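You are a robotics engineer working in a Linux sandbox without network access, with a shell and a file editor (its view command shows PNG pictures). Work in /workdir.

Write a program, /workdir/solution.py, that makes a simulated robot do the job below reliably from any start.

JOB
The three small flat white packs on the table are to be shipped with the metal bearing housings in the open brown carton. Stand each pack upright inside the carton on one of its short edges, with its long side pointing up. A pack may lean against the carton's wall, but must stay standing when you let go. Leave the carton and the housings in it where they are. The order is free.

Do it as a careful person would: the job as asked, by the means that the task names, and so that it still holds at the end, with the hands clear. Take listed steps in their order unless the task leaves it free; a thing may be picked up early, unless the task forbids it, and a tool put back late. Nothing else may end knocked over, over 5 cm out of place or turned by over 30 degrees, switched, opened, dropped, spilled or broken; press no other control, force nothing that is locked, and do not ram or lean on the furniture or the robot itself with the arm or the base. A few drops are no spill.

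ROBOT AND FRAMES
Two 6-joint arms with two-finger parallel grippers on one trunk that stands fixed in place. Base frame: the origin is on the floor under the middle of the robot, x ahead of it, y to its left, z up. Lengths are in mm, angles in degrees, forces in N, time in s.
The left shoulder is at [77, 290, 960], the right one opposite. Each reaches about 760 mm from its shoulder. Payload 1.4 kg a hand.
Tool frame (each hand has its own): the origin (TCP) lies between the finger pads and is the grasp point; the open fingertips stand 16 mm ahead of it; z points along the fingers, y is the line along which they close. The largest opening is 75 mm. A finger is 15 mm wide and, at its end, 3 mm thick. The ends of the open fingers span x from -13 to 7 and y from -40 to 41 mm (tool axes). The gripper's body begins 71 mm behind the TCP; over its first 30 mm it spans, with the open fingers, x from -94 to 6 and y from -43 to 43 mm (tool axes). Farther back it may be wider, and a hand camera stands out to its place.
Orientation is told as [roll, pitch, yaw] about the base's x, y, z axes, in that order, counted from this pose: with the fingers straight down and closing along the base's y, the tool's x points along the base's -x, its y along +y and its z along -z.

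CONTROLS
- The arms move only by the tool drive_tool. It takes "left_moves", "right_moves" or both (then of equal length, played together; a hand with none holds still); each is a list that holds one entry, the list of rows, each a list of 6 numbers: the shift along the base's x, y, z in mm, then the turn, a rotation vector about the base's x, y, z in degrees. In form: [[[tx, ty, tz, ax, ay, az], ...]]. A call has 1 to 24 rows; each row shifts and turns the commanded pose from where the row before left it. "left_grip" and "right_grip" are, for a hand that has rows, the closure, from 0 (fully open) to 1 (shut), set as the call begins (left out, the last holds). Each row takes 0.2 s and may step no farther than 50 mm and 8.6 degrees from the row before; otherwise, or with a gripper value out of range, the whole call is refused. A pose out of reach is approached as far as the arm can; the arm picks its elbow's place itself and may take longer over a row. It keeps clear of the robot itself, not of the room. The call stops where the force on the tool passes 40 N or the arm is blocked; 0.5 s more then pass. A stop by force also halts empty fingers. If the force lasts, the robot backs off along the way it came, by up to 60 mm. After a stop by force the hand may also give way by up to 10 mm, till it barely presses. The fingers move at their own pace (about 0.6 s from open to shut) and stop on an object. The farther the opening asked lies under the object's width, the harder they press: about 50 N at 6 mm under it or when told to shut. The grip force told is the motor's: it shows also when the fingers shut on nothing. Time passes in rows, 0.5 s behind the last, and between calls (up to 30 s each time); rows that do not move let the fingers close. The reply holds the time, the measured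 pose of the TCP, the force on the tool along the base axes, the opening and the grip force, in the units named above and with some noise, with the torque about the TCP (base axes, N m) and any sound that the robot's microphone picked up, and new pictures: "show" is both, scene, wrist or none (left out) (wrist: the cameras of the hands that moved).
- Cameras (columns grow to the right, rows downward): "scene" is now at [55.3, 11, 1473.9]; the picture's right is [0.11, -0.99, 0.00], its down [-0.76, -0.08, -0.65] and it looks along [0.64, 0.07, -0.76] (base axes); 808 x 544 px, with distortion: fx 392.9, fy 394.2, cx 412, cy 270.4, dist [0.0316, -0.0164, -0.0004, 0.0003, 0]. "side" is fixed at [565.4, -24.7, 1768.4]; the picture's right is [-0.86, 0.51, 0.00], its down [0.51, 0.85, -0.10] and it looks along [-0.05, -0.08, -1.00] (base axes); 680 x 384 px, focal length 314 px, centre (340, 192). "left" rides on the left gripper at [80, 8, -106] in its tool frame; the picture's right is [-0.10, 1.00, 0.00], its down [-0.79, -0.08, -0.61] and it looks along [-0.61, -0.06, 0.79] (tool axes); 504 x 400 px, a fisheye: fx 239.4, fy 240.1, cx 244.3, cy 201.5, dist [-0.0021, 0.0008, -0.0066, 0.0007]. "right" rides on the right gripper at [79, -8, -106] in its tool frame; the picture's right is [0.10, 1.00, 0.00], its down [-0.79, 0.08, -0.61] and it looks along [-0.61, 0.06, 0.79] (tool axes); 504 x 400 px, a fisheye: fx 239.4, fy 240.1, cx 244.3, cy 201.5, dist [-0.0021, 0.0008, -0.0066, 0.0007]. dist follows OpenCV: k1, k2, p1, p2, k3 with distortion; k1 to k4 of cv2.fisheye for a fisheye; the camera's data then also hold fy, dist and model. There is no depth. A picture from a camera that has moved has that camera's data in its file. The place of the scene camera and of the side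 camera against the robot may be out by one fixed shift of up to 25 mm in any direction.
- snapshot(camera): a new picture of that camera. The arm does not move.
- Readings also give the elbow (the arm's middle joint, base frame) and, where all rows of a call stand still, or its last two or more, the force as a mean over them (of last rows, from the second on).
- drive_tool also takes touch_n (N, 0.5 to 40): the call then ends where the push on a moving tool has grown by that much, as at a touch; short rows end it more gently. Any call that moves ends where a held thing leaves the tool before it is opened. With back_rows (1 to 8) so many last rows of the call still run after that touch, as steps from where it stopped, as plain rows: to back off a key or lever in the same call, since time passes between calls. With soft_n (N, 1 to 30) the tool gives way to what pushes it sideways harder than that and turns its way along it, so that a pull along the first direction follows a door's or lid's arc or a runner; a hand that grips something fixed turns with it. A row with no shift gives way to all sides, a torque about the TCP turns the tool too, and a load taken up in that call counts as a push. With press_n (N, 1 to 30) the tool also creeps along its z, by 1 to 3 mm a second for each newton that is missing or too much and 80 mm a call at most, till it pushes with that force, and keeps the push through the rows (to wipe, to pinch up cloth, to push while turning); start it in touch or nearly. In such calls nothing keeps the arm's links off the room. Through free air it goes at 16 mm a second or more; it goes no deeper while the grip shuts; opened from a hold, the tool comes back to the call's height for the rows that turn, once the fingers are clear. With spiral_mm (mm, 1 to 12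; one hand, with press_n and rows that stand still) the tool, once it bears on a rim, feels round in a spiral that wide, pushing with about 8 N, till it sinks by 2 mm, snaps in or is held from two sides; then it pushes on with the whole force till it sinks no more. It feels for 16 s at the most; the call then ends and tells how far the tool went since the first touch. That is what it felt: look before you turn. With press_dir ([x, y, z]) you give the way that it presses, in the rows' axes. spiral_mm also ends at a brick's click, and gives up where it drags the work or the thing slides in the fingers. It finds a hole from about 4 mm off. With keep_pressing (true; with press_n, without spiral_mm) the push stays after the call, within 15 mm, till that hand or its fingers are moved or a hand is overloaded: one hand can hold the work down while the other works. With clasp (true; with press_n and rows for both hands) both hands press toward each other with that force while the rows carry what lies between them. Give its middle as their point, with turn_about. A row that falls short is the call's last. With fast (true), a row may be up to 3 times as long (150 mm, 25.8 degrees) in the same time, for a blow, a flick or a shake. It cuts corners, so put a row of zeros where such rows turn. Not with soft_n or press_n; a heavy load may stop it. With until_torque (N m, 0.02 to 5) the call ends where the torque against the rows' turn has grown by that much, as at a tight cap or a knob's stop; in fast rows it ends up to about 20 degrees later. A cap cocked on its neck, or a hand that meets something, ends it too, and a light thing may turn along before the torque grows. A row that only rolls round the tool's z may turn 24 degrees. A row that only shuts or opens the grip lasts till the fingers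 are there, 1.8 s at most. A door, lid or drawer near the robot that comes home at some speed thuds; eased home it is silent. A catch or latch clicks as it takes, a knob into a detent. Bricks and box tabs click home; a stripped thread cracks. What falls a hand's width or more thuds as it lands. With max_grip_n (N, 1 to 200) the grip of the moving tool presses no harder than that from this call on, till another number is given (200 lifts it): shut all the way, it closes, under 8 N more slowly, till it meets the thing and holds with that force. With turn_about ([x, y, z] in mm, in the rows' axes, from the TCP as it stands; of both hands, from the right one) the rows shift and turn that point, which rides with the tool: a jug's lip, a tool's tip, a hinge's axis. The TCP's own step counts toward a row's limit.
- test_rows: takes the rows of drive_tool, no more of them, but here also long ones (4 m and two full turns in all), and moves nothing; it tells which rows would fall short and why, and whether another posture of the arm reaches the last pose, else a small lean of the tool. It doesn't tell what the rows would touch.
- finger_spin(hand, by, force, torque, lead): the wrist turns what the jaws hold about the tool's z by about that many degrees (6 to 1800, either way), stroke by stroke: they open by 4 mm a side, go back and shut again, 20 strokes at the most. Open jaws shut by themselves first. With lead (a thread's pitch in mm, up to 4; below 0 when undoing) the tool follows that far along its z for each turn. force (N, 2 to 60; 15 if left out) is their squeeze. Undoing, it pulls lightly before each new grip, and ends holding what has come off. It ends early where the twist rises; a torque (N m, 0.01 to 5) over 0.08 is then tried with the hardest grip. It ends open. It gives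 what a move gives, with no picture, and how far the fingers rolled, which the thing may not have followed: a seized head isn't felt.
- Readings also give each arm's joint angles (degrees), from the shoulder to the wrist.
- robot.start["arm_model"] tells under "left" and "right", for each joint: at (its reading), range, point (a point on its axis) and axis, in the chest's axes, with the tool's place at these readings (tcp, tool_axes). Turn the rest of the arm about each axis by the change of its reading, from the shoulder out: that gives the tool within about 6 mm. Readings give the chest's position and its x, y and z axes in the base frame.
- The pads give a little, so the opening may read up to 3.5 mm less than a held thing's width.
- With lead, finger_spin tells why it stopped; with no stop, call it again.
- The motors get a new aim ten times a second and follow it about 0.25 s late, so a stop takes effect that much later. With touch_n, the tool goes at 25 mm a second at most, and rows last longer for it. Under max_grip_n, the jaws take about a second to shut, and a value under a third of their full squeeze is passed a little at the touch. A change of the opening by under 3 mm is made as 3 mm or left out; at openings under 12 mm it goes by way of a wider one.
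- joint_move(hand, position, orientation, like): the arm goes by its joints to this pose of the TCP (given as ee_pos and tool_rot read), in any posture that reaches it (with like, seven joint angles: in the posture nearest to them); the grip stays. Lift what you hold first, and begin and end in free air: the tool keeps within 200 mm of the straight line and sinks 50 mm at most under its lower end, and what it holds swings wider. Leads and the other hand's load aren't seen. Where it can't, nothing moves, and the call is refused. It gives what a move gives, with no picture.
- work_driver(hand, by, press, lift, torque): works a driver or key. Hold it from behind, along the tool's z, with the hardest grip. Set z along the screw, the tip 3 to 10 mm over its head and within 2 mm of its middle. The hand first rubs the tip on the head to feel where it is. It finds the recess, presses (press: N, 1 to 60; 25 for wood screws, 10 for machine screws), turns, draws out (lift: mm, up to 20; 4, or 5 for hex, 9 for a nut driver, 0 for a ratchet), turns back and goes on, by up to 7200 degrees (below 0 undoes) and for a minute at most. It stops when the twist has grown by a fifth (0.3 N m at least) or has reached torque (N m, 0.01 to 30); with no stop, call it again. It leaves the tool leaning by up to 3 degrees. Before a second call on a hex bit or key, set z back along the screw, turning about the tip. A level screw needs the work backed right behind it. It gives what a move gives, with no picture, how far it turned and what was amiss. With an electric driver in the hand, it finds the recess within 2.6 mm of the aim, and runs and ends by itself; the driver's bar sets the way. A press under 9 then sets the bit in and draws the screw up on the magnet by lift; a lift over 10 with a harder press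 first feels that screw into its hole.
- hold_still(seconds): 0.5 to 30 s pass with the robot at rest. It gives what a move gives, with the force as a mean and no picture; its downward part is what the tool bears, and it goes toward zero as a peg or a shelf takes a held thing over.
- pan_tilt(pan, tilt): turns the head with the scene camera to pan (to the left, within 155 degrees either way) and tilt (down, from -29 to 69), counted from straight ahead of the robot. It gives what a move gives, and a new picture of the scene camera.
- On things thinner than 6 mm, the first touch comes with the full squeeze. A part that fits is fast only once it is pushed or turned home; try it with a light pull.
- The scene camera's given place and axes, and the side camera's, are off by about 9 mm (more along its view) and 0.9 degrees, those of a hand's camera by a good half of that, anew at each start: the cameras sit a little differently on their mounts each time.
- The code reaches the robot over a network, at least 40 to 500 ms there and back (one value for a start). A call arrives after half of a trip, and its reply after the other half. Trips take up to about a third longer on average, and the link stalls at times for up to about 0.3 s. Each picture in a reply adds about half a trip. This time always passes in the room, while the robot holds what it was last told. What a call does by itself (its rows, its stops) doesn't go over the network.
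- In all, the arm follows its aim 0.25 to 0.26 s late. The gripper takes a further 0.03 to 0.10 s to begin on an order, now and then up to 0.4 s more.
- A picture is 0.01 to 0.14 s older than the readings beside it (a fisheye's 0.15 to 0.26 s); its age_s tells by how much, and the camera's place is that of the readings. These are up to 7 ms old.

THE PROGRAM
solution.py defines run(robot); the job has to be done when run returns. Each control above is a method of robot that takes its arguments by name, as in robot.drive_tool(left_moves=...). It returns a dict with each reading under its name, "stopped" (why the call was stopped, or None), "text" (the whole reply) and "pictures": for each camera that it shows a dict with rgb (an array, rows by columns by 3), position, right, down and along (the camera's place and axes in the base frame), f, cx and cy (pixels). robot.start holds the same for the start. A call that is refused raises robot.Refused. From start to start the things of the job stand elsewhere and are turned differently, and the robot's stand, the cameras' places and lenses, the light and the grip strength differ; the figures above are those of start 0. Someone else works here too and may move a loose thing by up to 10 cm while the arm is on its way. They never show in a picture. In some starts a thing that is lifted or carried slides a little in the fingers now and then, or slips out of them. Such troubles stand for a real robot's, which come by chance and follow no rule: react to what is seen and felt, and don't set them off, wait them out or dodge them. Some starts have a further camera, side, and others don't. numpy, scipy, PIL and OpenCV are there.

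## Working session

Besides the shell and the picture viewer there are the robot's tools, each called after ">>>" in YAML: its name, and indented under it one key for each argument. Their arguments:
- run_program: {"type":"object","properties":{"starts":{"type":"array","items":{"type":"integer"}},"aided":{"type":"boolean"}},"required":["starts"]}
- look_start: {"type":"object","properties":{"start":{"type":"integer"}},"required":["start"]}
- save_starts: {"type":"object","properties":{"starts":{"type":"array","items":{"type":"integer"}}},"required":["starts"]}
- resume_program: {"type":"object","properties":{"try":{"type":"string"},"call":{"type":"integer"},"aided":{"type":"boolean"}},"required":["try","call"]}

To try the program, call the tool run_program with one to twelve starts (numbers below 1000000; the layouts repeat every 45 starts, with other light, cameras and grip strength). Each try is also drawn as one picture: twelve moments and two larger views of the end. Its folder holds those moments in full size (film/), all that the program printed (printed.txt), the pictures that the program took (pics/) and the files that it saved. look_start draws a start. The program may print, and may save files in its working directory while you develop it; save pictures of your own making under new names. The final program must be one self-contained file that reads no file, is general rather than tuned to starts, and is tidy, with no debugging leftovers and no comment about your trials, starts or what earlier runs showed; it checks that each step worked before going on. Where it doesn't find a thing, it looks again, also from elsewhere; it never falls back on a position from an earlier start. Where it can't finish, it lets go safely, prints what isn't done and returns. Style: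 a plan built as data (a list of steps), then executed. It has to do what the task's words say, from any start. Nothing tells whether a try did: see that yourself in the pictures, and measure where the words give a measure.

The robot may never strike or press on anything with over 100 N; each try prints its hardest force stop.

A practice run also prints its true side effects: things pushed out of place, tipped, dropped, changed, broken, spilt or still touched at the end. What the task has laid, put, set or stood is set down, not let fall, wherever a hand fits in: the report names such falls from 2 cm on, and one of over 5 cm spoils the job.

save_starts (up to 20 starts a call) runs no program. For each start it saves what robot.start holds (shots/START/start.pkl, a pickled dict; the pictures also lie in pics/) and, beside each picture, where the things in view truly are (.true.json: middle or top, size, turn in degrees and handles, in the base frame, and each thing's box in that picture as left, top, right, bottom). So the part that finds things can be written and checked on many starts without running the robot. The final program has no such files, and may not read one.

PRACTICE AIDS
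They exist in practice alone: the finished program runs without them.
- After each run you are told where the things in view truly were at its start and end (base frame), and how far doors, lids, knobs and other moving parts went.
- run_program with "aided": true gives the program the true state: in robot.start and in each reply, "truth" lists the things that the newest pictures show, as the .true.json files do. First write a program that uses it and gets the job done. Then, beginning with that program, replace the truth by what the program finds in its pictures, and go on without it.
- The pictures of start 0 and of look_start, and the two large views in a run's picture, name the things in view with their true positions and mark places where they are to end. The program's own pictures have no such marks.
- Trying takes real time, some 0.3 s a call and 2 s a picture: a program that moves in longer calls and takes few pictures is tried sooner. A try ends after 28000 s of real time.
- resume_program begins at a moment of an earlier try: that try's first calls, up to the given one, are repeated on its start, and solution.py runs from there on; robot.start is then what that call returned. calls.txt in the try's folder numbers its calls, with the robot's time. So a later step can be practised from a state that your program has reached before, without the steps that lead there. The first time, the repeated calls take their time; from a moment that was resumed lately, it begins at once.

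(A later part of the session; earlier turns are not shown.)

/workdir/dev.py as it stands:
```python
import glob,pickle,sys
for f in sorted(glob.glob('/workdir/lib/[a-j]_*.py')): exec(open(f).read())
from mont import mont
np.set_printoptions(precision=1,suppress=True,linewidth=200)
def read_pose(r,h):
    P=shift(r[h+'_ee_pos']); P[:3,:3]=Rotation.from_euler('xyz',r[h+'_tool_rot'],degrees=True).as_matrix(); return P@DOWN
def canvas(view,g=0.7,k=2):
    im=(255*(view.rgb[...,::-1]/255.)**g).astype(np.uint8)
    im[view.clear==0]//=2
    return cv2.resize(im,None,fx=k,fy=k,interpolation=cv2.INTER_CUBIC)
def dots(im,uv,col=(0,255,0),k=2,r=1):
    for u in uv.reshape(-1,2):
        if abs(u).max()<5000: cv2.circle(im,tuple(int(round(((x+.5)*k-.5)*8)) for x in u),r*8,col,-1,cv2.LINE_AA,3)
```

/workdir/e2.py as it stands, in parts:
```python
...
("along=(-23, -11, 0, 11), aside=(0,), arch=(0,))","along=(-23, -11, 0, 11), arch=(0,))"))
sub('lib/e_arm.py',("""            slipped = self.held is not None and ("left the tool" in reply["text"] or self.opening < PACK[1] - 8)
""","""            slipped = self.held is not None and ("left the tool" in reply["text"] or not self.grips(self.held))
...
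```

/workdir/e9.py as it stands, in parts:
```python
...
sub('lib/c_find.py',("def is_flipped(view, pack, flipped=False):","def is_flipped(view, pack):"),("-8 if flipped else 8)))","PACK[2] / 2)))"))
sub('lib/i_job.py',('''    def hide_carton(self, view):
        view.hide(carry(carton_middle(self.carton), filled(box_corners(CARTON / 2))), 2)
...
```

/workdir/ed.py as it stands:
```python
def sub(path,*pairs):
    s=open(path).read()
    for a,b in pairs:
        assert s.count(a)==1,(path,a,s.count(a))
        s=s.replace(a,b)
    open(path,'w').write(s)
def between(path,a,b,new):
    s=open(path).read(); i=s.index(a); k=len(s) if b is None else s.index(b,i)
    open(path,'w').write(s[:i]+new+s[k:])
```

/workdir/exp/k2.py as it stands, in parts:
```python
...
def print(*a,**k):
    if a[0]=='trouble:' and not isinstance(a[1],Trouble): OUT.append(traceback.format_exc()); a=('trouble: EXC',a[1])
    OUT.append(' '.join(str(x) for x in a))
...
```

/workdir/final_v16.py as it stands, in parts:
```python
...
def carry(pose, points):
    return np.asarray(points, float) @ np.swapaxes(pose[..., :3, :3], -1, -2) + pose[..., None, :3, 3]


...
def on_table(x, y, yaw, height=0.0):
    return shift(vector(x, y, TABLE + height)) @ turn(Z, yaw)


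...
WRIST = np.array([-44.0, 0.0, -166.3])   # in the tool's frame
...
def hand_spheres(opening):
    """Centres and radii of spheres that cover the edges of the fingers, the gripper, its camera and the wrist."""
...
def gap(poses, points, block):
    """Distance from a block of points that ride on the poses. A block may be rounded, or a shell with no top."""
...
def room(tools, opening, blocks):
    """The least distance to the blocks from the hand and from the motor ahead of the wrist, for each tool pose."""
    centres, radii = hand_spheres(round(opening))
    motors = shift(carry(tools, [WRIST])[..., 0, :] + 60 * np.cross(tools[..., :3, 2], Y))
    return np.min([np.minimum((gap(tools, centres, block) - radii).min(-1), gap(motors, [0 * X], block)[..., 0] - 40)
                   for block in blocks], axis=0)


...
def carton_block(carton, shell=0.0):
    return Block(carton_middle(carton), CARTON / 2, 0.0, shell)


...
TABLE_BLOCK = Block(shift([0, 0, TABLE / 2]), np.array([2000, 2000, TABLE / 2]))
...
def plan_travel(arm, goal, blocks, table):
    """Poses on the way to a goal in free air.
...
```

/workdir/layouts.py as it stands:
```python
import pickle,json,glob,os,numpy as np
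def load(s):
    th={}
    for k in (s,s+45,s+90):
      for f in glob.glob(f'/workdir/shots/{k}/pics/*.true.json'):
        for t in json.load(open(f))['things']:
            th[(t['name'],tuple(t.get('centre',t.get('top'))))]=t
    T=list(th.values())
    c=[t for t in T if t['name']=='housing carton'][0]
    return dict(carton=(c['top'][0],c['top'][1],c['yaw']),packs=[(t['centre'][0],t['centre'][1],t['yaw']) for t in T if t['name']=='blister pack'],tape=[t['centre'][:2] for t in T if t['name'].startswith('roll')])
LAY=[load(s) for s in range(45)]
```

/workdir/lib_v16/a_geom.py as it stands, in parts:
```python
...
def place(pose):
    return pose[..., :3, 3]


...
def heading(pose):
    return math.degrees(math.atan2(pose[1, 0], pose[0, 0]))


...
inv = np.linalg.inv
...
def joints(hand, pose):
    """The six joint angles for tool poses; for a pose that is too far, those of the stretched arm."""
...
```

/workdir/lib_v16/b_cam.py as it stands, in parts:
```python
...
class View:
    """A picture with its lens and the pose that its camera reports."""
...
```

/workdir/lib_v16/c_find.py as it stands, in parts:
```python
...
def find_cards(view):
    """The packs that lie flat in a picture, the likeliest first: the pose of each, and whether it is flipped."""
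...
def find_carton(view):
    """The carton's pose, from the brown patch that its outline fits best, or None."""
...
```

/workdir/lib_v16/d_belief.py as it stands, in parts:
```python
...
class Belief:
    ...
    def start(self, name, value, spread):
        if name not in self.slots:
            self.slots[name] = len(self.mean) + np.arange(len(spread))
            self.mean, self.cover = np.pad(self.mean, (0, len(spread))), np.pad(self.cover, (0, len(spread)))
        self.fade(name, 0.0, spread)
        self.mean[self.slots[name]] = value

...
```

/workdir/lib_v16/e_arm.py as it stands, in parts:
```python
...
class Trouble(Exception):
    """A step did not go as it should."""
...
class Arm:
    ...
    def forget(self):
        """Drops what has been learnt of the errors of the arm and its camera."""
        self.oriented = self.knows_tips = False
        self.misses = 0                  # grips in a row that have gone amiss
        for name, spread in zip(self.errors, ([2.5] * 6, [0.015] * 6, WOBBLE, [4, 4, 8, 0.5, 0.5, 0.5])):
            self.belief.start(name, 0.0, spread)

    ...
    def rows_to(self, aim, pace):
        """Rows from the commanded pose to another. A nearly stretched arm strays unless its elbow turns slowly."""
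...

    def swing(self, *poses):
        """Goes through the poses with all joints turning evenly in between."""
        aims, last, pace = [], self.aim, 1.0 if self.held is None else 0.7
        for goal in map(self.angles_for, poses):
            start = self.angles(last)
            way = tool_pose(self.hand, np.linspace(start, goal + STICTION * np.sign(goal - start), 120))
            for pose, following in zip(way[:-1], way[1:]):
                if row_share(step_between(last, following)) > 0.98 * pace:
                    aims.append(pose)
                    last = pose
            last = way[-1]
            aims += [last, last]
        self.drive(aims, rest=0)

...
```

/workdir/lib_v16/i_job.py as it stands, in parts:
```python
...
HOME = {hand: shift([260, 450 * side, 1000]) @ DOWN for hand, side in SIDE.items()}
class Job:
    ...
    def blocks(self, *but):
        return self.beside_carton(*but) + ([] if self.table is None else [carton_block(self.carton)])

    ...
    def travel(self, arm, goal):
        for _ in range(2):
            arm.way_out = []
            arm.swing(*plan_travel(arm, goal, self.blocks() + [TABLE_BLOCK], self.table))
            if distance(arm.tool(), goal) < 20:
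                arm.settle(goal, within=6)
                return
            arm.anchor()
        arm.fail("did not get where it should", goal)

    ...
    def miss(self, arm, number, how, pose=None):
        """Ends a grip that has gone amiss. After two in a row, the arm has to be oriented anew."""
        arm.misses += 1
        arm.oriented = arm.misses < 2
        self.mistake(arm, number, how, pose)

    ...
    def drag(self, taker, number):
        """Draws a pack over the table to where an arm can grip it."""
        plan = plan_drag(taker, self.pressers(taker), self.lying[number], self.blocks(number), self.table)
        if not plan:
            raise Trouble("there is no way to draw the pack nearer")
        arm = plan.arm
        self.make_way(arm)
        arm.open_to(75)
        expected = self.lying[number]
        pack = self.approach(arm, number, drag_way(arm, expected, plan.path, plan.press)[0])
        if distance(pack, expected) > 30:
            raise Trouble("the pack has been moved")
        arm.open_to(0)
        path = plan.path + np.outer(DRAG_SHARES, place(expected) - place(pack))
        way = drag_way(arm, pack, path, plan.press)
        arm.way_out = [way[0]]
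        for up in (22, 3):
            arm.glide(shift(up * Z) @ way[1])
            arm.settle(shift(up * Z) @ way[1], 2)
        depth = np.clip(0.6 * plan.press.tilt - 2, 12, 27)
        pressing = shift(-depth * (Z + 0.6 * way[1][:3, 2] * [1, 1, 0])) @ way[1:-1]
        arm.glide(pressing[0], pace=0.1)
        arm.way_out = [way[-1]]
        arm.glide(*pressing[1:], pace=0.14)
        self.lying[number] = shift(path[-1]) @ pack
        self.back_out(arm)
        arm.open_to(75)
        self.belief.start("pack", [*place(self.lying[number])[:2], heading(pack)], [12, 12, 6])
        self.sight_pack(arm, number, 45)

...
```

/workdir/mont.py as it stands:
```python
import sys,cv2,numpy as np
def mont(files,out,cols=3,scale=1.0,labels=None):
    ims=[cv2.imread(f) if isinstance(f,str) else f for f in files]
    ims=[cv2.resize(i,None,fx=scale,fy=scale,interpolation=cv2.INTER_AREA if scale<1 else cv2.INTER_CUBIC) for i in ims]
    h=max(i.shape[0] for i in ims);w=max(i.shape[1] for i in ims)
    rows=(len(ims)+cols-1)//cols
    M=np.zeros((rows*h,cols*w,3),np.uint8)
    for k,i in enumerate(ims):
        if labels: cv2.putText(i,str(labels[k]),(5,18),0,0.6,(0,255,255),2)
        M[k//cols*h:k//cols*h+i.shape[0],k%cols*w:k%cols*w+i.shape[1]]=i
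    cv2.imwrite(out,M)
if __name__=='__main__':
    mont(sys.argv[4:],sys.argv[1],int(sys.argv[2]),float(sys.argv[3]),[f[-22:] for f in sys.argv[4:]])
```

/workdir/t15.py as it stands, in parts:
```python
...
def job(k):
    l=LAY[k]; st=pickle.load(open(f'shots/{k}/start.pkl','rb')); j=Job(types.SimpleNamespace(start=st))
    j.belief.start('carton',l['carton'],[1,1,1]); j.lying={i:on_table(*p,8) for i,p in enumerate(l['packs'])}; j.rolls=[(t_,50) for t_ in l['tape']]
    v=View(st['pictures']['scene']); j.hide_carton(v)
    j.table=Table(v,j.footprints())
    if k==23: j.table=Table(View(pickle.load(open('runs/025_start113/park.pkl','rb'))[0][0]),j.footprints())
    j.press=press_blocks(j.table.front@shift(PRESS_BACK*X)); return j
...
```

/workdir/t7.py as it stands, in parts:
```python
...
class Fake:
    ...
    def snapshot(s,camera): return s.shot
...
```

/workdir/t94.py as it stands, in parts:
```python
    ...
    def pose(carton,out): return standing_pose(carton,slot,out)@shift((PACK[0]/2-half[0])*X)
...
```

View /workdir/v/a.png

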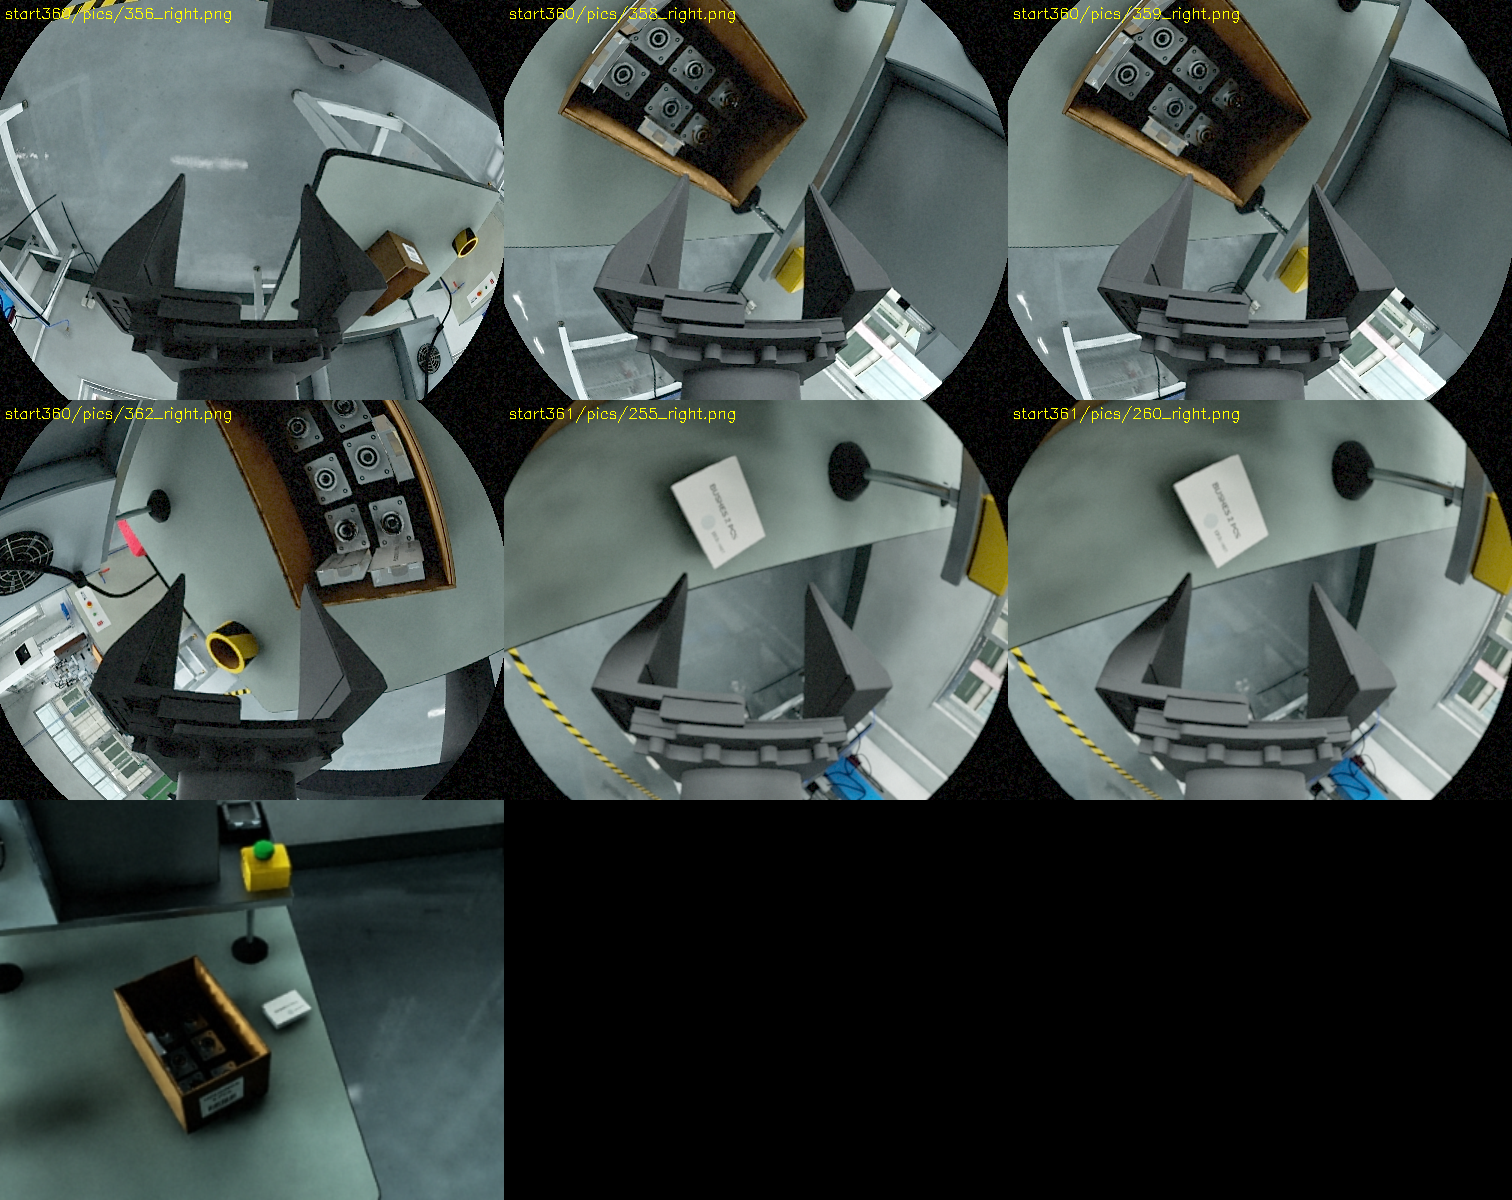

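```bash
cd /workdir && cat > t125.py <<'E'
from dev import *
import json
def load(f):
    d=json.load(open(f[:-4]+'.json')); d['rgb']=cv2.imread(f)[...,::-1].copy(); return d
d=load('runs/071_start361/pics/260_right.png'); print({k:v for k,v in d.items() if k!='rgb'})
for f in ('260_right','258_scene'):
    v=View(load(f'runs/071_start361/pics/{f}.png'))
    print(f,[(place(c),round(heading(c))) for c,_ in find_cards(v)][:3])
    if 'scene' in f: c=find_carton(v); print(' carton',place(c),heading(c))
E
python t125.py; grep -n -v "look for\|survey\|confirm" runs/071_start399/printed.txt | cut -c1-110 | head -70; grep -n -i "stop" runs/071_start399/calls.txt | head; sed -n 1,60p lib/b_cam.py
```

```text
{'position': [532.7, -146.8, 913.4], 'right': [0.8859, -0.0055, 0.4638], 'down': [-0.2499, -0.8481, 0.4673], 'along': [0.3907, -0.5299, -0.7527], 'f': 239.4, 'cx': 244.3, 'cy': 201.5, 'fy': 240.1, 'dist': [-0.0021, 0.0008, -0.0066, 0.0007], 'model': 'fisheye', 'age_s': 0.21}
260_right [(array([ 590.1, -176.3,  758. ]), 112), (array([1058.8, -182. ,  758. ]), 180)]
258_scene [(array([ 588.6, -184.4,  758. ]), 112)]
 carton [513.7 -13.6 750. ] 24.000000000000004
3:orient the left arm
4:orient the right arm
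8:grip the pack with the left hand
9:trouble: the left hand does not see the pack where it was
14:draw the pack nearer
15:grip the pack with the left hand
16:turn the pack upright
17:trouble: the pack slipped out of the fingers
22:draw the pack nearer
23:grip the pack with the left hand
24:turn the pack upright
25:stand the pack in the carton
26:trouble: the pack does not hang in the fingers as it should
31:lay the pack down for the left hand
32:trouble: the pack slipped out of the fingers
36:draw the fallen pack into the open
37:pick up the fallen pack
38:trouble: the pack slipped out of the fingers
42:pick up the fallen pack
44:lay the pack down for the left hand
45:grip the pack with the left hand
46:turn the pack upright
47:trouble: the pack slipped out of the fingers
52:grip the pack with the left hand
53:turn the pack upright
54:stand the pack in the carton
55:check that the pack stands
57:grip the pack with the right hand
58:turn the pack upright
59:trouble: the pack slipped out of the fingers
63:pick up the fallen pack
64:trouble: the pack slipped out of the fingers
69:draw the pack nearer
70:trouble: the left hand does not see the pack where it was
75:draw the pack nearer
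76:trouble: the left hand was stopped: stopped in row 18 (left hand): the force on the tool passed its limit a
81:draw the pack nearer
82:grip the pack with the left hand
83:trouble: the pack slipped out of the fingers
88:grip the pack with the left hand
89:turn the pack upright
90:trouble: the pack does not hang in the fingers as it should
95:lay the pack down for the left hand
96:grip the pack with the left hand
97:turn the pack upright
98:stand the pack in the carton
99:check that the pack stands
101:draw the pack nearer
102:grip the pack with the left hand
103:turn the pack upright
104:stand the pack in the carton
105:check that the pack stands
106:check that the pack stands
107:check that the pack stands
108:park the left arm
109:park the right arm

# ----------------------------------------------------------------------------- pictures

EDGE_NOISE = 1.5                         # pixels; neighbouring dots of an edge err together


class View:
    """A picture with its lens and the pose that its camera reports."""

    def __init__(self, picture):
        self.rgb = picture["rgb"].astype(np.float32)
        u, _, vt = np.linalg.svd(np.column_stack([picture["right"], picture["down"], picture["along"]]))
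        self.pose = shift(picture["position"])
        self.pose[:3, :3] = u @ vt
        self.focal = np.array([picture["f"], picture.get("fy", picture["f"])], float)
        self.centre = np.array([picture["cx"], picture["cy"]], float)
        self.dist = np.array(picture.get("dist", np.zeros(5)), float)
        self.fisheye = picture.get("model") == "fisheye"
        self.clear = np.ones(self.rgb.shape[:2], np.uint8)
        if self.fisheye:
            rows, columns = np.indices(self.clear.shape)
            self.clear[np.hypot(columns - self.centre[0], rows - self.centre[1]) > 1.03 * self.focal[0]] = 0
        self.clear[:2], self.clear[-2:], self.clear[:, :2], self.clear[:, -2:] = 0, 0, 0, 0
        soft = cv2.GaussianBlur(self.rgb, (0, 0), 0.7)
        self.white = soft.min(2)
        brown = 25 * (np.log(soft[..., 0] + 8) - 1.3 * np.log(soft[..., 2] + 8))
        self.brown = np.minimum(brown, np.percentile(brown[self.clear > 0], 25) + (18 if self.fisheye else 40),
                                dtype=np.float32)
        self.yellow = np.log(soft[..., :2] + 8).mean(2) - np.log(soft[..., 2] + 8)
        self.card_layers = (self.white ** 3 / 255 ** 2, self.white)
        self.carton_layers = (self.brown, 0.25 * soft[..., 0] - soft[..., 2])

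    def pixels(self, points):
        """Where points given in the camera's own frame show in the picture."""
        k, flat, depth = self.dist, points[..., :2], points[..., 2:]
        if self.fisheye:
            r = np.linalg.norm(flat, axis=-1, keepdims=True) + 1e-9
            t = np.arctan2(r, depth)
            return flat / r * t * np.polyval([k[3], k[2], k[1], k[0], 1], t * t) * self.focal + self.centre
        x, y = np.moveaxis(np.clip(flat / np.maximum(depth, 1.0), -2, 2), -1, 0)
        r2 = x * x + y * y
        gain = np.polyval([k[4], k[1], k[0], 1], r2)
        return np.stack([x * gain + 2 * k[2] * x * y + k[3] * (r2 + 2 * x * x),
                         y * gain + 2 * k[3] * x * y + k[2] * (r2 + 2 * y * y)], -1) * self.focal + self.centre

    def project(self, points):
        return self.pixels((np.asarray(points, float) - place(self.pose)) @ self.pose[:3, :3])

    def rays(self, pixels):
        """Unit directions, in the base's axes, in which pixels look."""
        want = (np.asarray(pixels, float) - self.centre) / self.focal
        m = want.copy()
        for _ in range(6):
            r = np.linalg.norm(m, axis=-1, keepdims=True) + 1e-9
            v = np.concatenate([m * np.sin(r) / r, np.cos(r)] if self.fisheye else [m, np.ones_like(r)], -1)
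            m += want - (self.pixels(100 * v) - self.centre) / self.focal
        return unit(v) @ self.pose[:3, :3].T

    def on_level(self, pixels, height):
        v = self.rays(pixels)
```

View /workdir/runs/071_start399/film.png

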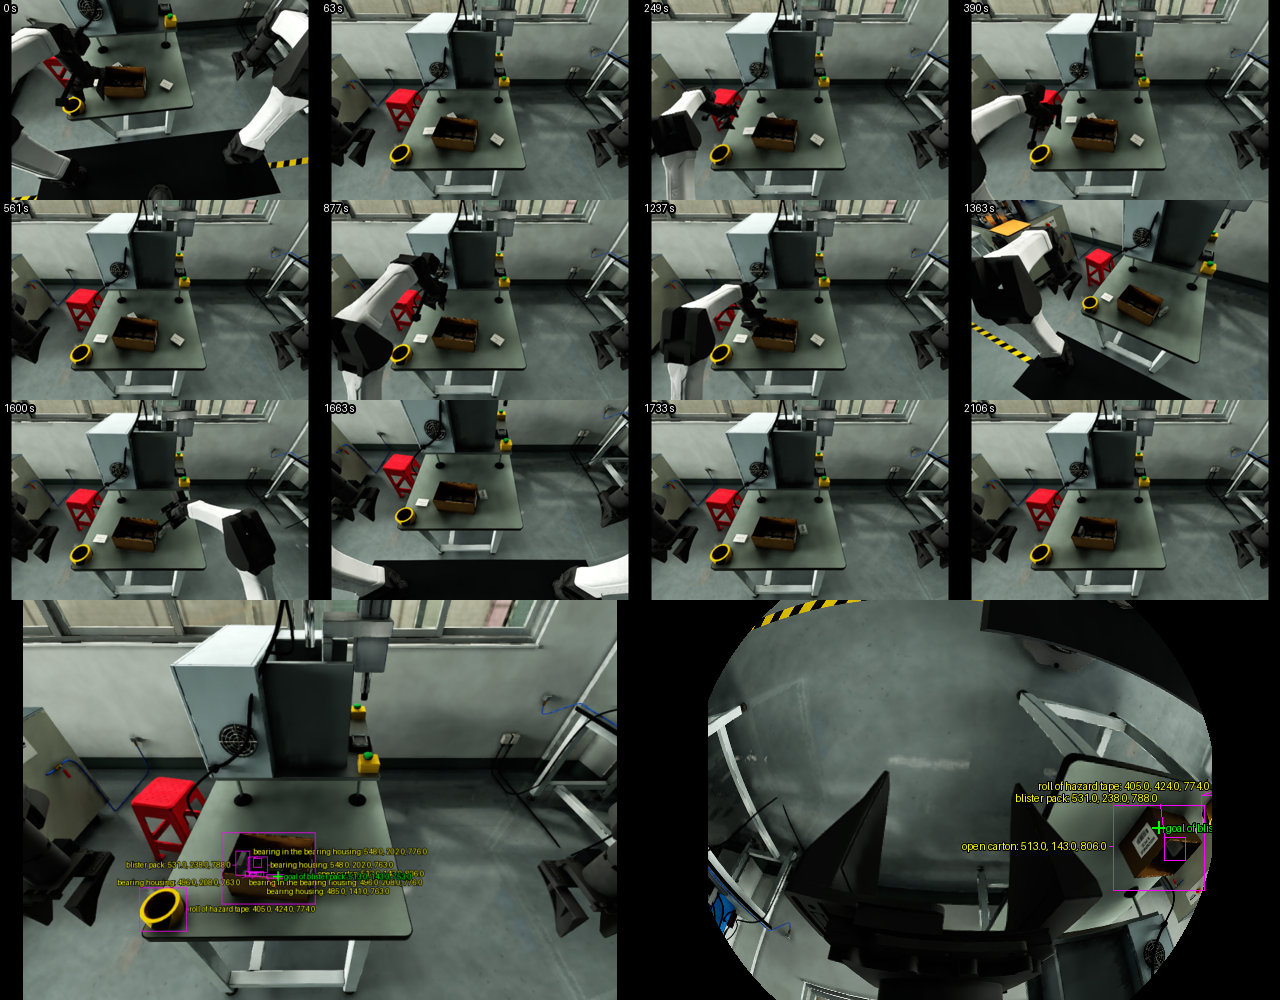

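```bash
cd /workdir && awk '$2>1690 && $2<1800' runs/071_start399/calls.txt | tr '\n' ';'; echo; ls runs/071_start399/pics | grep png | sort -n | awk -F_ '$1>730 && $1<830' | tr '\n' ' '; ls runs/071_start399/film; sed -n 90,199p lib/c_find.py
```

```text
654 1693.6 s drive_tool;655 1693.9 s snapshot;656 1696.2 s drive_tool;657 1696.5 s snapshot;658 1721.5 s drive_tool;659 1726.1 s drive_tool;660 1727.1 s joint_move;661 1732.4 s drive_tool;662 1732.7 s snapshot;663 1755.8 s drive_tool;664 1757.1 s drive_tool;665 1758.3 s drive_tool;666 1759.5 s drive_tool;667 1759.8 s snapshot;668 1762.2 s drive_tool;669 1763.6 s drive_tool;670 1765.0 s drive_tool;671 1767.0 s drive_tool;672 1770.3 s drive_tool;673 1772.1 s drive_tool;674 1774.1 s drive_tool;675 1774.4 s snapshot;676 1777.5 s drive_tool;677 1778.7 s drive_tool;678 1780.0 s drive_tool;679 1780.3 s snapshot;680 1782.5 s drive_tool;681 1784.1 s drive_tool;682 1785.3 s drive_tool;683 1786.5 s drive_tool;684 1787.7 s drive_tool;685 1788.0 s snapshot;686 1789.7 s drive_tool;687 1790.9 s drive_tool;688 1791.2 s snapshot;689 1792.8 s drive_tool;690 1794.0 s drive_tool;691 1795.2 s drive_tool;692 1796.5 s drive_tool;
736_left.png 739_left.png 748_scene.png 751_left.png 756_left.png 758_left.png 768_left.png 777_left.png 790_left.png 793_left.png 795_left.png 804_left.png 814_left.png 818_left.png 820_left.png 00_0s.png
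01_63s.png
02_249s.png
03_390s.png
04_561s.png
05_877s.png
06_1237s.png
07_1363s.png
08_1600s.png
09_1663s.png
10_1733s.png
11_2106s.png
        for contour in cv2.findContours(bright, cv2.RETR_LIST, cv2.CHAIN_APPROX_NONE)[0]:
            if not 80 < cv2.contourArea(contour) < 40000 or view.rays(contour[::8, 0])[:, 2].max() > -0.15:
                continue
            rim = view.on_level(contour[:, 0], TABLE + PACK[2])[:, :2].astype(np.float32)
            middle, sides, yaw = cv2.minAreaRect(rim)
            error = max(*abs(np.sort(sides) / PACK[1::-1] - 1), 1 - cv2.contourArea(rim) / max(np.prod(sides), 1))
            if error < 0.24:
                found.append((error, on_table(*middle, yaw + 90 * (sides[0] < sides[1]), PACK[2] / 2)))
    cards = []
    for _, card in sorted(found, key=lambda f: f[0]):
        flipped = is_flipped(view, card)
        if flipped:
            seen_at = view.on_level(view.project(place(card) + PACK / 2 * Z), TABLE)
            card = put(card, shift(-PACK / 2 * Z), shift(seen_at))
        if all(distance(card, other) > 35 for other, _ in cards):
            cards.append((card, flipped))
    return cards


def blobs(mask, least):
    """The outlines of a mask's patches, the largest first."""
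    mask = cv2.morphologyEx(mask.astype(np.uint8), cv2.MORPH_CLOSE, np.ones((5, 5), np.uint8))
    contours = cv2.findContours(mask, cv2.RETR_EXTERNAL, cv2.CHAIN_APPROX_NONE)[0]
    return [c[:, 0] for c in sorted(contours, key=cv2.contourArea, reverse=True) if cv2.contourArea(c) > least]


def within_reach(point):
    return point[0] > 120 and math.hypot(*point[:2]) < 950


def find_carton(view):
    """The carton's pose, from the brown patch that its outline fits best, or None."""
    red, green, blue = np.moveaxis(cv2.GaussianBlur(view.rgb, (0, 0), 1.2), -1, 0)
    brown = (red > 1.15 * green + 2) & (green > 1.2 * blue + 1) & (red < 3 * green)
    middles = [view.on_level(cv2.minAreaRect(blob)[0], TABLE + CARTON[2] / 2) for blob in blobs(brown, 200)]
    found = [search_carton(view, middle, 84, np.arange(0, 180, 6)) for middle in middles[:4] if within_reach(middle)]
    score, carton = max(found, key=lambda f: f[0], default=(0, None))
    return carton if score > 5 else None


def find_rolls(view):
    """Places and radii of the yellow rolls of tape."""
    red, green, blue = np.moveaxis(view.rgb, -1, 0)
    yellow = (np.minimum(red, green) - blue > 35) & (green > 2 * blue) & (red < 1.5 * green) & (view.clear > 0)
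    circles = [cv2.minAreaRect(np.float32(view.on_level(blob, TABLE + 30)[:, :2])) for blob in blobs(yellow, 150)]
    return [(middle, np.clip(min(sides) / 2, 48, 70)) for middle, sides, _ in circles
            if within_reach(middle) and max(sides) > 70]


def find_housings(view, carton):
    """Middles of the housings about their common one, which is the carton's; none unless all of them show."""
    half = (CARTON[:2] / 2 - WALL).astype(int)
    points = vector(*np.mgrid[-half[0]:half[0] + 1, -half[1]:half[1] + 1], PLATE)
    light = np.log(sample(cv2.GaussianBlur(view.rgb.mean(2), (0, 0), 0.7), view.project(carry(carton, points))) + 5)
    shown = shows(view, view.pose, carton, carry(carton, points.reshape(-1, 3))).reshape(light.shape)
    x, y = abs(np.mgrid[-30:31, -25:26]) - HOUSING[:2, None, None] / 2
    inner, outer = [((low < np.maximum(x, y)) & (np.maximum(x, y) <= high)) * 1.0 for low, high in ((-5, -1), (0, 4))]

    def ring_sum(image, ring):
        return cv2.filter2D(image * 1.0, -1, ring, borderType=cv2.BORDER_CONSTANT) / ring.sum()

    seen = [ring_sum(shown, ring) for ring in (inner, outer)]
    score = ring_sum(light * shown, inner) / (seen[0] + 1e-6) - ring_sum(light * shown, outer) / (seen[1] + 1e-6)
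    score *= np.minimum(*seen) > 0.7
    peaks = (score > 0.3) & (score >= cv2.dilate(score, np.ones((71, 61), np.uint8)))
    middles = points[peaks][:, :2]
    return middles - middles.mean(0) if len(middles) == HOUSINGS else []


def shows(view, cameras, carton, points):
    """Which points show from each camera pose: clear of the gripper, and not behind the carton's walls."""
    pixels = view.pixels(carry(inv(cameras), points))
    points, eye = carry(inv(carton), points), place(inv(carton) @ cameras)[..., None, :]
    at_rim = points + (eye - points) * (CARTON[2] - points[:, 2:]) / (eye[..., 2:] - points[:, 2:])
    inside = [(abs(p[..., :2]) < CARTON[:2] / 2 - WALL + 0.5).all(-1) for p in (points, at_rim)]
    return (sample(view.clear, pixels, cv2.INTER_NEAREST) > 0) & (inside[0] == inside[1])


class Table:
    """The table top, found by the three straight edges that run round the things on it."""

    def __init__(self, view, things):
        fits = [self.edges(view, things, yaw) for yaw in range(-60, 61)]
        _, self.front, self.width = max(fits, key=lambda fit: fit[0])

    @staticmethod
    def edges(view, things, yaw):
        """For a table at this heading: how well its edges show, the middle of its front edge, and its width."""
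        frame, xs, ys = on_table(0, 0, yaw), np.arange(205, 860, 3), np.arange(-750, 751, 3)
        pixels = view.project(carry(frame, vector(xs[:, None], ys, 0)))
        low, high = np.percentile(carry(inv(frame), things), (0, 100), axis=0)
        top = np.log(np.stack([sample(layer, pixels) for layer in np.moveaxis(view.rgb, -1, 0)], -1) + 10)
        clear = cv2.erode(sample(view.clear, pixels, cv2.INTER_NEAREST), np.ones((7, 7), np.uint8))
        change = np.gradient(cv2.blur(top, (2, 15)), axis=1)
        sides = np.tanh(15 * (abs(change[..., 1]) + 3 * abs(change[..., 1] - change[..., 2]))) * clear
        sides = 3 / 430 * sides[(xs > low[0] - 30) & (xs < low[0] + 400)].sum(0)
        right, left = ys[:, None], ys
        possible = (abs(left - right - TABLE_WIDTH) < 35) & (right < low[1] + 35) & (left > high[1] - 35)
        pairs = (sides[:, None] + sides) * possible
        right, left = ys[list(np.unravel_index(pairs.argmax(), pairs.shape))]
        rise = np.tanh(12 * np.gradient(cv2.blur(top[..., 1], (15, 2)), axis=0)) * clear
        between = (ys >= right) & (ys <= left)
        rise = np.maximum(rise @ between, 0) / np.maximum(clear @ (1.0 * between), 100) * (xs < low[0] + 50)
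        front = xs[rise >= 0.6 * rise.max()][-1]
        return pairs.max() + rise.max(), frame @ shift([front, (left + right) / 2, 0]), left - right

    def margin(self, poses):
        """How far places lie within the table's edge."""
        ahead, aside, _ = np.moveaxis(place(inv(self.front) @ poses), -1, 0)
        return np.minimum(ahead, self.width / 2 - abs(aside) - 5)
```

```bash
cd /workdir && cat > t126.py <<'E'
from dev import *
import json
run='runs/071_start399'
calls=[l.split() for l in open(run+'/calls.txt') if l.split()[-1] in('snapshot','pan_tilt')]
fs=sorted((int(f.split('/')[-1].split('_')[0]),f) for f in glob.glob(run+'/pics/*.png'))
print(len(calls),len(fs))
lens=inv(read_pose(s:=pickle.load(open('shots/39/start.pkl','rb')),'left'))@View(s['pictures']['left']).pose
sel=[]
for c,(n,f) in zip(calls[::-1],fs[::-1]):
    if 640<int(c[0])<680:
        d=json.load(open(f[:-4]+'.json')); d['rgb']=cv2.imread(f)[...,::-1].copy(); v=View(d); t=v.pose@inv(lens)
        print(c,f[-13:],*( (place(t),joints('left',t)) if 'left' in f else ()),[(place(k),fl) for k,fl in find_cards(v)][:2]); sel.append(f)
ims=[cv2.resize(cv2.imread(f),(504,400)) for f in sel[::-1]][-9:]
while len(ims)%3: ims.append(0*ims[0])
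cv2.imwrite('v/a.png',np.vstack([np.hstack(ims[k:k+3]) for k in range(0,len(ims),3)]))
E
python t126.py; awk '$1>632 && $1<662' runs/071_start399/calls.txt | tr '\n' ';'
```

```text
268 272
['679', '1780.3', 's', 'snapshot'] /730_left.png [494.7 -74.5 862.6] [ 48.5  51.7  64.5  32.6 129.1  54.6] []
['675', '1774.4', 's', 'snapshot'] /726_left.png [523.6 -65.8 842.8] [ 43.1  65.7  38.   51.7 119.4  55.2] []
['667', '1759.8', 's', 'snapshot'] /718_left.png [548.5 -35.1 842.1] [ 39.1  60.6  49.1  41.4 118.   49.9] []
['662', '1732.7', 's', 'snapshot'] 713_scene.png [(array([512.4, 386.4, 758. ]), np.False_), (array([576.8,   0.5, 758. ]), np.False_)]
['657', '1696.5', 's', 'snapshot'] 708_right.png [(array([582.6,  -5.2, 758. ]), np.True_)]
['655', '1693.9', 's', 'snapshot'] 706_right.png []
['653', '1689.6', 's', 'snapshot'] 704_right.png []
['650', '1679.2', 's', 'snapshot'] 701_right.png [(array([572.6,  -9.4, 758. ]), np.False_)]
['648', '1676.6', 's', 'snapshot'] 699_right.png [(array([575.5,  -9.8, 758. ]), np.False_)]
['645', '1669.0', 's', 'pan_tilt'] 696_scene.png [(array([512.4, 386.5, 758. ]), np.False_), (array([577.6,   1.1, 758. ]), np.False_)]
['644', '1667.1', 's', 'pan_tilt'] 695_scene.png [(array([513.9, 383.8, 758. ]), np.False_), (array([582.6,   0.1, 758. ]), np.False_)]
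['643', '1664.8', 's', 'pan_tilt'] 694_scene.png [(array([518.2, 390. , 758. ]), np.False_), (array([588.2,   4.3, 758. ]), np.False_)]
['642', '1662.8', 's', 'pan_tilt'] 693_scene.png [(array([516.5, 387.6, 758. ]), np.False_), (array([579.9,   0.8, 758. ]), np.False_)]
['641', '1661.0', 's', 'snapshot'] 692_scene.png [(array([512.1, 386.5, 758. ]), np.False_), (array([580.9,   2.1, 758. ]), np.False_)]
633 1625.6 s drive_tool;634 1626.6 s joint_move;635 1630.5 s drive_tool;636 1630.8 s snapshot;637 1653.0 s drive_tool;638 1653.3 s snapshot;639 1659.5 s drive_tool;640 1660.7 s drive_tool;641 1661.0 s snapshot;642 1662.8 s pan_tilt;643 1664.8 s pan_tilt;644 1667.1 s pan_tilt;645 1669.0 s pan_tilt;646 1671.4 s drive_tool;647 1676.3 s drive_tool;648 1676.6 s snapshot;649 1678.9 s drive_tool;650 1679.2 s snapshot;651 1688.3 s drive_tool;652 1689.3 s drive_tool;653 1689.6 s snapshot;654 1693.6 s drive_tool;655 1693.9 s snapshot;656 1696.2 s drive_tool;657 1696.5 s snapshot;658 1721.5 s drive_tool;659 1726.1 s drive_tool;660 1727.1 s joint_move;661 1732.4 s drive_tool;
```

```bash
cd /workdir && cat > solution.py <<'E'
def run(robot):
    print(robot.start["text"][:900])
    robot.snapshot(camera="left")
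    robot.snapshot(camera="scene")
    robot.pan_tilt(pan=10, tilt=42)
E
```

```text
(no output)
```

>>> resume_program:
  try: "071_start399"
  call: 659

```text
start 399: the program ran to its end; ended at 1729 s after 3 calls; force stops 1, the hardest at 81 N; side effects: housing carton is still touched; picture: runs/072_start399/film.png
truly, at the start (base frame, mm): blister pack middle [499.0, -97.0, 758.0], turned -127.0 degrees; housing carton top [510.0, 140.0, 753.0], turned 83.0 degrees; blister pack middle [674.0, 203.0, 758.0], turned 34.0 degrees; blister pack middle [561.0, 326.0, 758.0], turned -87.0 degrees; bearing in the bearing housing middle [488.0, 207.0, 776.0], slid to 0.0 (shut 0.0, open 7.0); bearing housing middle [488.0, 207.0, 763.0], turned 82.0 degrees; bearing in the bearing housing middle [482.0, 140.0, 776.0], slid to 0.0 (shut 0.0, open 7.0); open carton middle [510.0, 140.0, 806.0], turned 83.0 degrees; bearing housing middle [482.0, 140.0, 763.0], turned 83.0 degrees; bearing in the bearing housing middle [475.0, 80.0, 776.0], slid to 0.0 (shut 0.0, open 7.0); roll of hazard tape middle [405.0, 424.0, 774.0], turned -90.0 degrees; bearing in the bearing housing middle [546.0, 199.0, 776.0], slid to 0.0 (shut 0.0, open 7.0); bearing housing middle [475.0, 80.0, 763.0], turned 83.0 degrees; bearing in the bearing housing middle [537.0, 139.0, 776.0], slid to 0.0 (shut 0.0, open 7.0); bearing housing middle [546.0, 199.0, 763.0], turned 84.0 degrees; bearing housing middle [537.0, 139.0, 763.0], turned 83.0 degrees
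truly, at the end (base frame, mm): 
truly, parts that move: bearing in the bearing housing slides from 0 (shut) to 7 (open) mm: 0 at the start, 0 to 0 on the way, 0 at the end; servo press left start button slides from 0 (shut) to 5 (open) mm: -0 at the start, -0 to -0 on the way, -0 at the end
time_s: 1726.1
left_ee_pos: [539.1, -26.2, 887.2]
left_tool_rot: [-6.2, -37.7, 20.3]
left_contact_force: [6.4, -5.7, 1.5]
left_moment: [0.12, 0.03, -0.02]
left_gripper_width: 74.8
left_finger_force: 0.1
left_joint angles: [39.0, 57.5, 0.0, 44.3, 51.1, 117.9, 50.3]
left_elbow: [249.1, 147.1, 1102.0]
right_ee_pos: [257.9, -457.6, 999.8]
right_tool_rot: [-0.6, -0.5, -2.6]
right_contact_force: [-0.8, 0.8, -0.1]
right_moment: [-0.02, 0.0, 0.0]
right_gripper_width: 75.1
right_finger_force: 0.2
right_joint angles: [-33.3, 3.3, 0.0, 96.6, 79.4, 90.3, -30.7]
right_elbow: [88.8, -319.2, 1223.9]
left joints allow a turn about the tool's z of: [40.0, -60.0]
chest position: [-0.1, 0.1, 960.3]
chest axes: [[1.0, 0.0, 0.0], [0.0, 1.0, 0.0], [0.0, 0.0, 1.0]]
head pan, tilt: [0.0, 42.1]
stops so far: 1, the hardest at 81 N
stopped in row 18 (left hand): the force on the tool passed its limit at 81 N (the
```

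```bash
cd /workdir && cp final_v16.py solution.py; d=$(ls -dt runs/*_start399 | head -1); echo $d; ls $d/pics | tail
```

```text
runs/072_start399
719_left.json
719_left.png
720_scene.json
720_scene.png
721_scene.json
721_scene.png
```

```bash
cd /workdir; md5sum solution.py final_v16.py; python - <<'E'
import cv2,numpy as np
d='runs/072_start399/pics/'
a=cv2.imread(d+'719_left.png'); b=cv2.imread(d+'721_scene.png')[150:350,270:522]
b=cv2.resize(b,(1008,800),interpolation=cv2.INTER_CUBIC); a=cv2.resize(a,(504,400))
im=np.hstack([np.vstack([a,0*a]),b]); cv2.imwrite('v/a.png',(255*(im/255.)**0.7).astype('uint8'))
E
cat > t127.py <<'E'
from t15 import *
r=dict(left_ee_pos=[539.1,-26.2,887.2],left_tool_rot=[-6.2,-37.7,20.3]); T=read_pose(r,'left'); j=job(39)
c=on_table(510,140,83); cs,rad=hand_spheres(75)
g=gap(T,cs,carton_block(c))-rad; i=g.argmin(); print('carton',g.min(),cs[i],carry(T,cs)[i],'press',room(T,75,j.press),'wrist',carry(T,[WRIST]))
E
python t127.py
```

```text
2dd570ca933d04bf302668c11f817eb2  solution.py
2dd570ca933d04bf302668c11f817eb2  final_v16.py
carton 12.97381113231798 [ 7.  40.5 16. ] [532.2  12.3 866.9] press 130.7612837415536 wrist [[ 470.7  -32.4 1044.9]]
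```

```bash
cd /workdir && python - <<'E'
from ed import *
sub('lib/e_arm.py',('''    def swing(self, *poses):
        """Goes through the poses with all joints turning evenly in between."""
        aims, last, pace = [], self.aim, 1.0 if self.held is None else 0.7
''','''    def swing(self, poses, blocks):
        """Goes through the poses with all joints turning evenly in between, and slowly while near the blocks."""
        aims, last, fastest = [], self.aim, 1.0 if self.held is None else 0.7
'''),("""            for pose, following in zip(way[:-1], way[1:]):
""","""            paces = np.clip(room(way, self.opening, blocks) / 80, 0.45, fastest)
            for pose, following, pace in zip(way[:-1], way[1:], paces):
"""))
sub('lib/i_job.py',("""        for _ in range(2):
            arm.way_out = []
            arm.swing(*plan_travel(arm, goal, self.blocks() + [TABLE_BLOCK], self.table))
""","""        blocks = self.blocks() + [TABLE_BLOCK]
        for _ in range(2):
            arm.way_out = []
            arm.swing(plan_travel(arm, goal, blocks, self.table), blocks)
"""),("""            raise Trouble("the pack has been moved")
""","""            self.miss(arm, number, "finds the pack at another place")
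"""),('''"""Ends a grip that has gone amiss. After two in a row, the arm has to be oriented anew."""''',
     '''"""Ends a reach for a pack that has gone amiss. After two in a row, the arm has to be oriented anew."""'''))
sub('lib/e_arm.py',("# grips in a row that have gone amiss","# reaches for a pack in a row that have gone amiss"))
E
grep -n "\.swing(" lib/*.py; ./mk.sh final && cp -r lib lib_v17 && cp solution.py final_v17.py && md5sum solution.py && awk 'length>120' solution.py | wc -l; diff final_v16.py solution.py
cat > t128.py <<'E'
from t15 import *
j=job(39); a=j.arms['left']; n=[]
a.drive=lambda aims,rest=0:n.append((len(aims),sum(len(a.rows_to(x,1.0)) for x in aims[:1])))
g=read_pose(dict(left_ee_pos=[548,-35,842],left_tool_rot=[-6.2,-37.7,20.3]),'left'); a.read=a.aim=HOME['left']
b=j.blocks()+[TABLE_BLOCK]; a.swing(plan_travel(a,g,b,j.table),b); print(n)
E
python t128.py
```

```text
lib/i_job.py:67:            arm.swing(plan_travel(arm, goal, blocks, self.table), blocks)
2366 solution.py
4f677fb342f4bb14ea705f1d794a2584  solution.py
0
615c615
<         self.misses = 0                  # grips in a row that have gone amiss
---
>         self.misses = 0                  # reaches for a pack in a row that have gone amiss
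728,730c728,730
<     def swing(self, *poses):
<         """Goes through the poses with all joints turning evenly in between."""
<         aims, last, pace = [], self.aim, 1.0 if self.held is None else 0.7
---
>     def swing(self, poses, blocks):
>         """Goes through the poses with all joints turning evenly in between, and slowly while near the blocks."""
>         aims, last, fastest = [], self.aim, 1.0 if self.held is None else 0.7
734c734,735
<             for pose, following in zip(way[:-1], way[1:]):
---
>             paces = np.clip(room(way, self.opening, blocks) / 80, 0.45, fastest)
>             for pose, following, pace in zip(way[:-1], way[1:], paces):
1688a1690
>         blocks = self.blocks() + [TABLE_BLOCK]
1691c1693
<             arm.swing(*plan_travel(arm, goal, self.blocks() + [TABLE_BLOCK], self.table))
---
>             arm.swing(plan_travel(arm, goal, blocks, self.table), blocks)
1915c1917
<         """Ends a grip that has gone amiss. After two in a row, the arm has to be oriented anew."""
---
>         """Ends a reach for a pack that has gone amiss. After two in a row, the arm has to be oriented anew."""
1993c1995
<             raise Trouble("the pack has been moved")
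---
>             self.miss(arm, number, "finds the pack at another place")
[(22, 1)]
```

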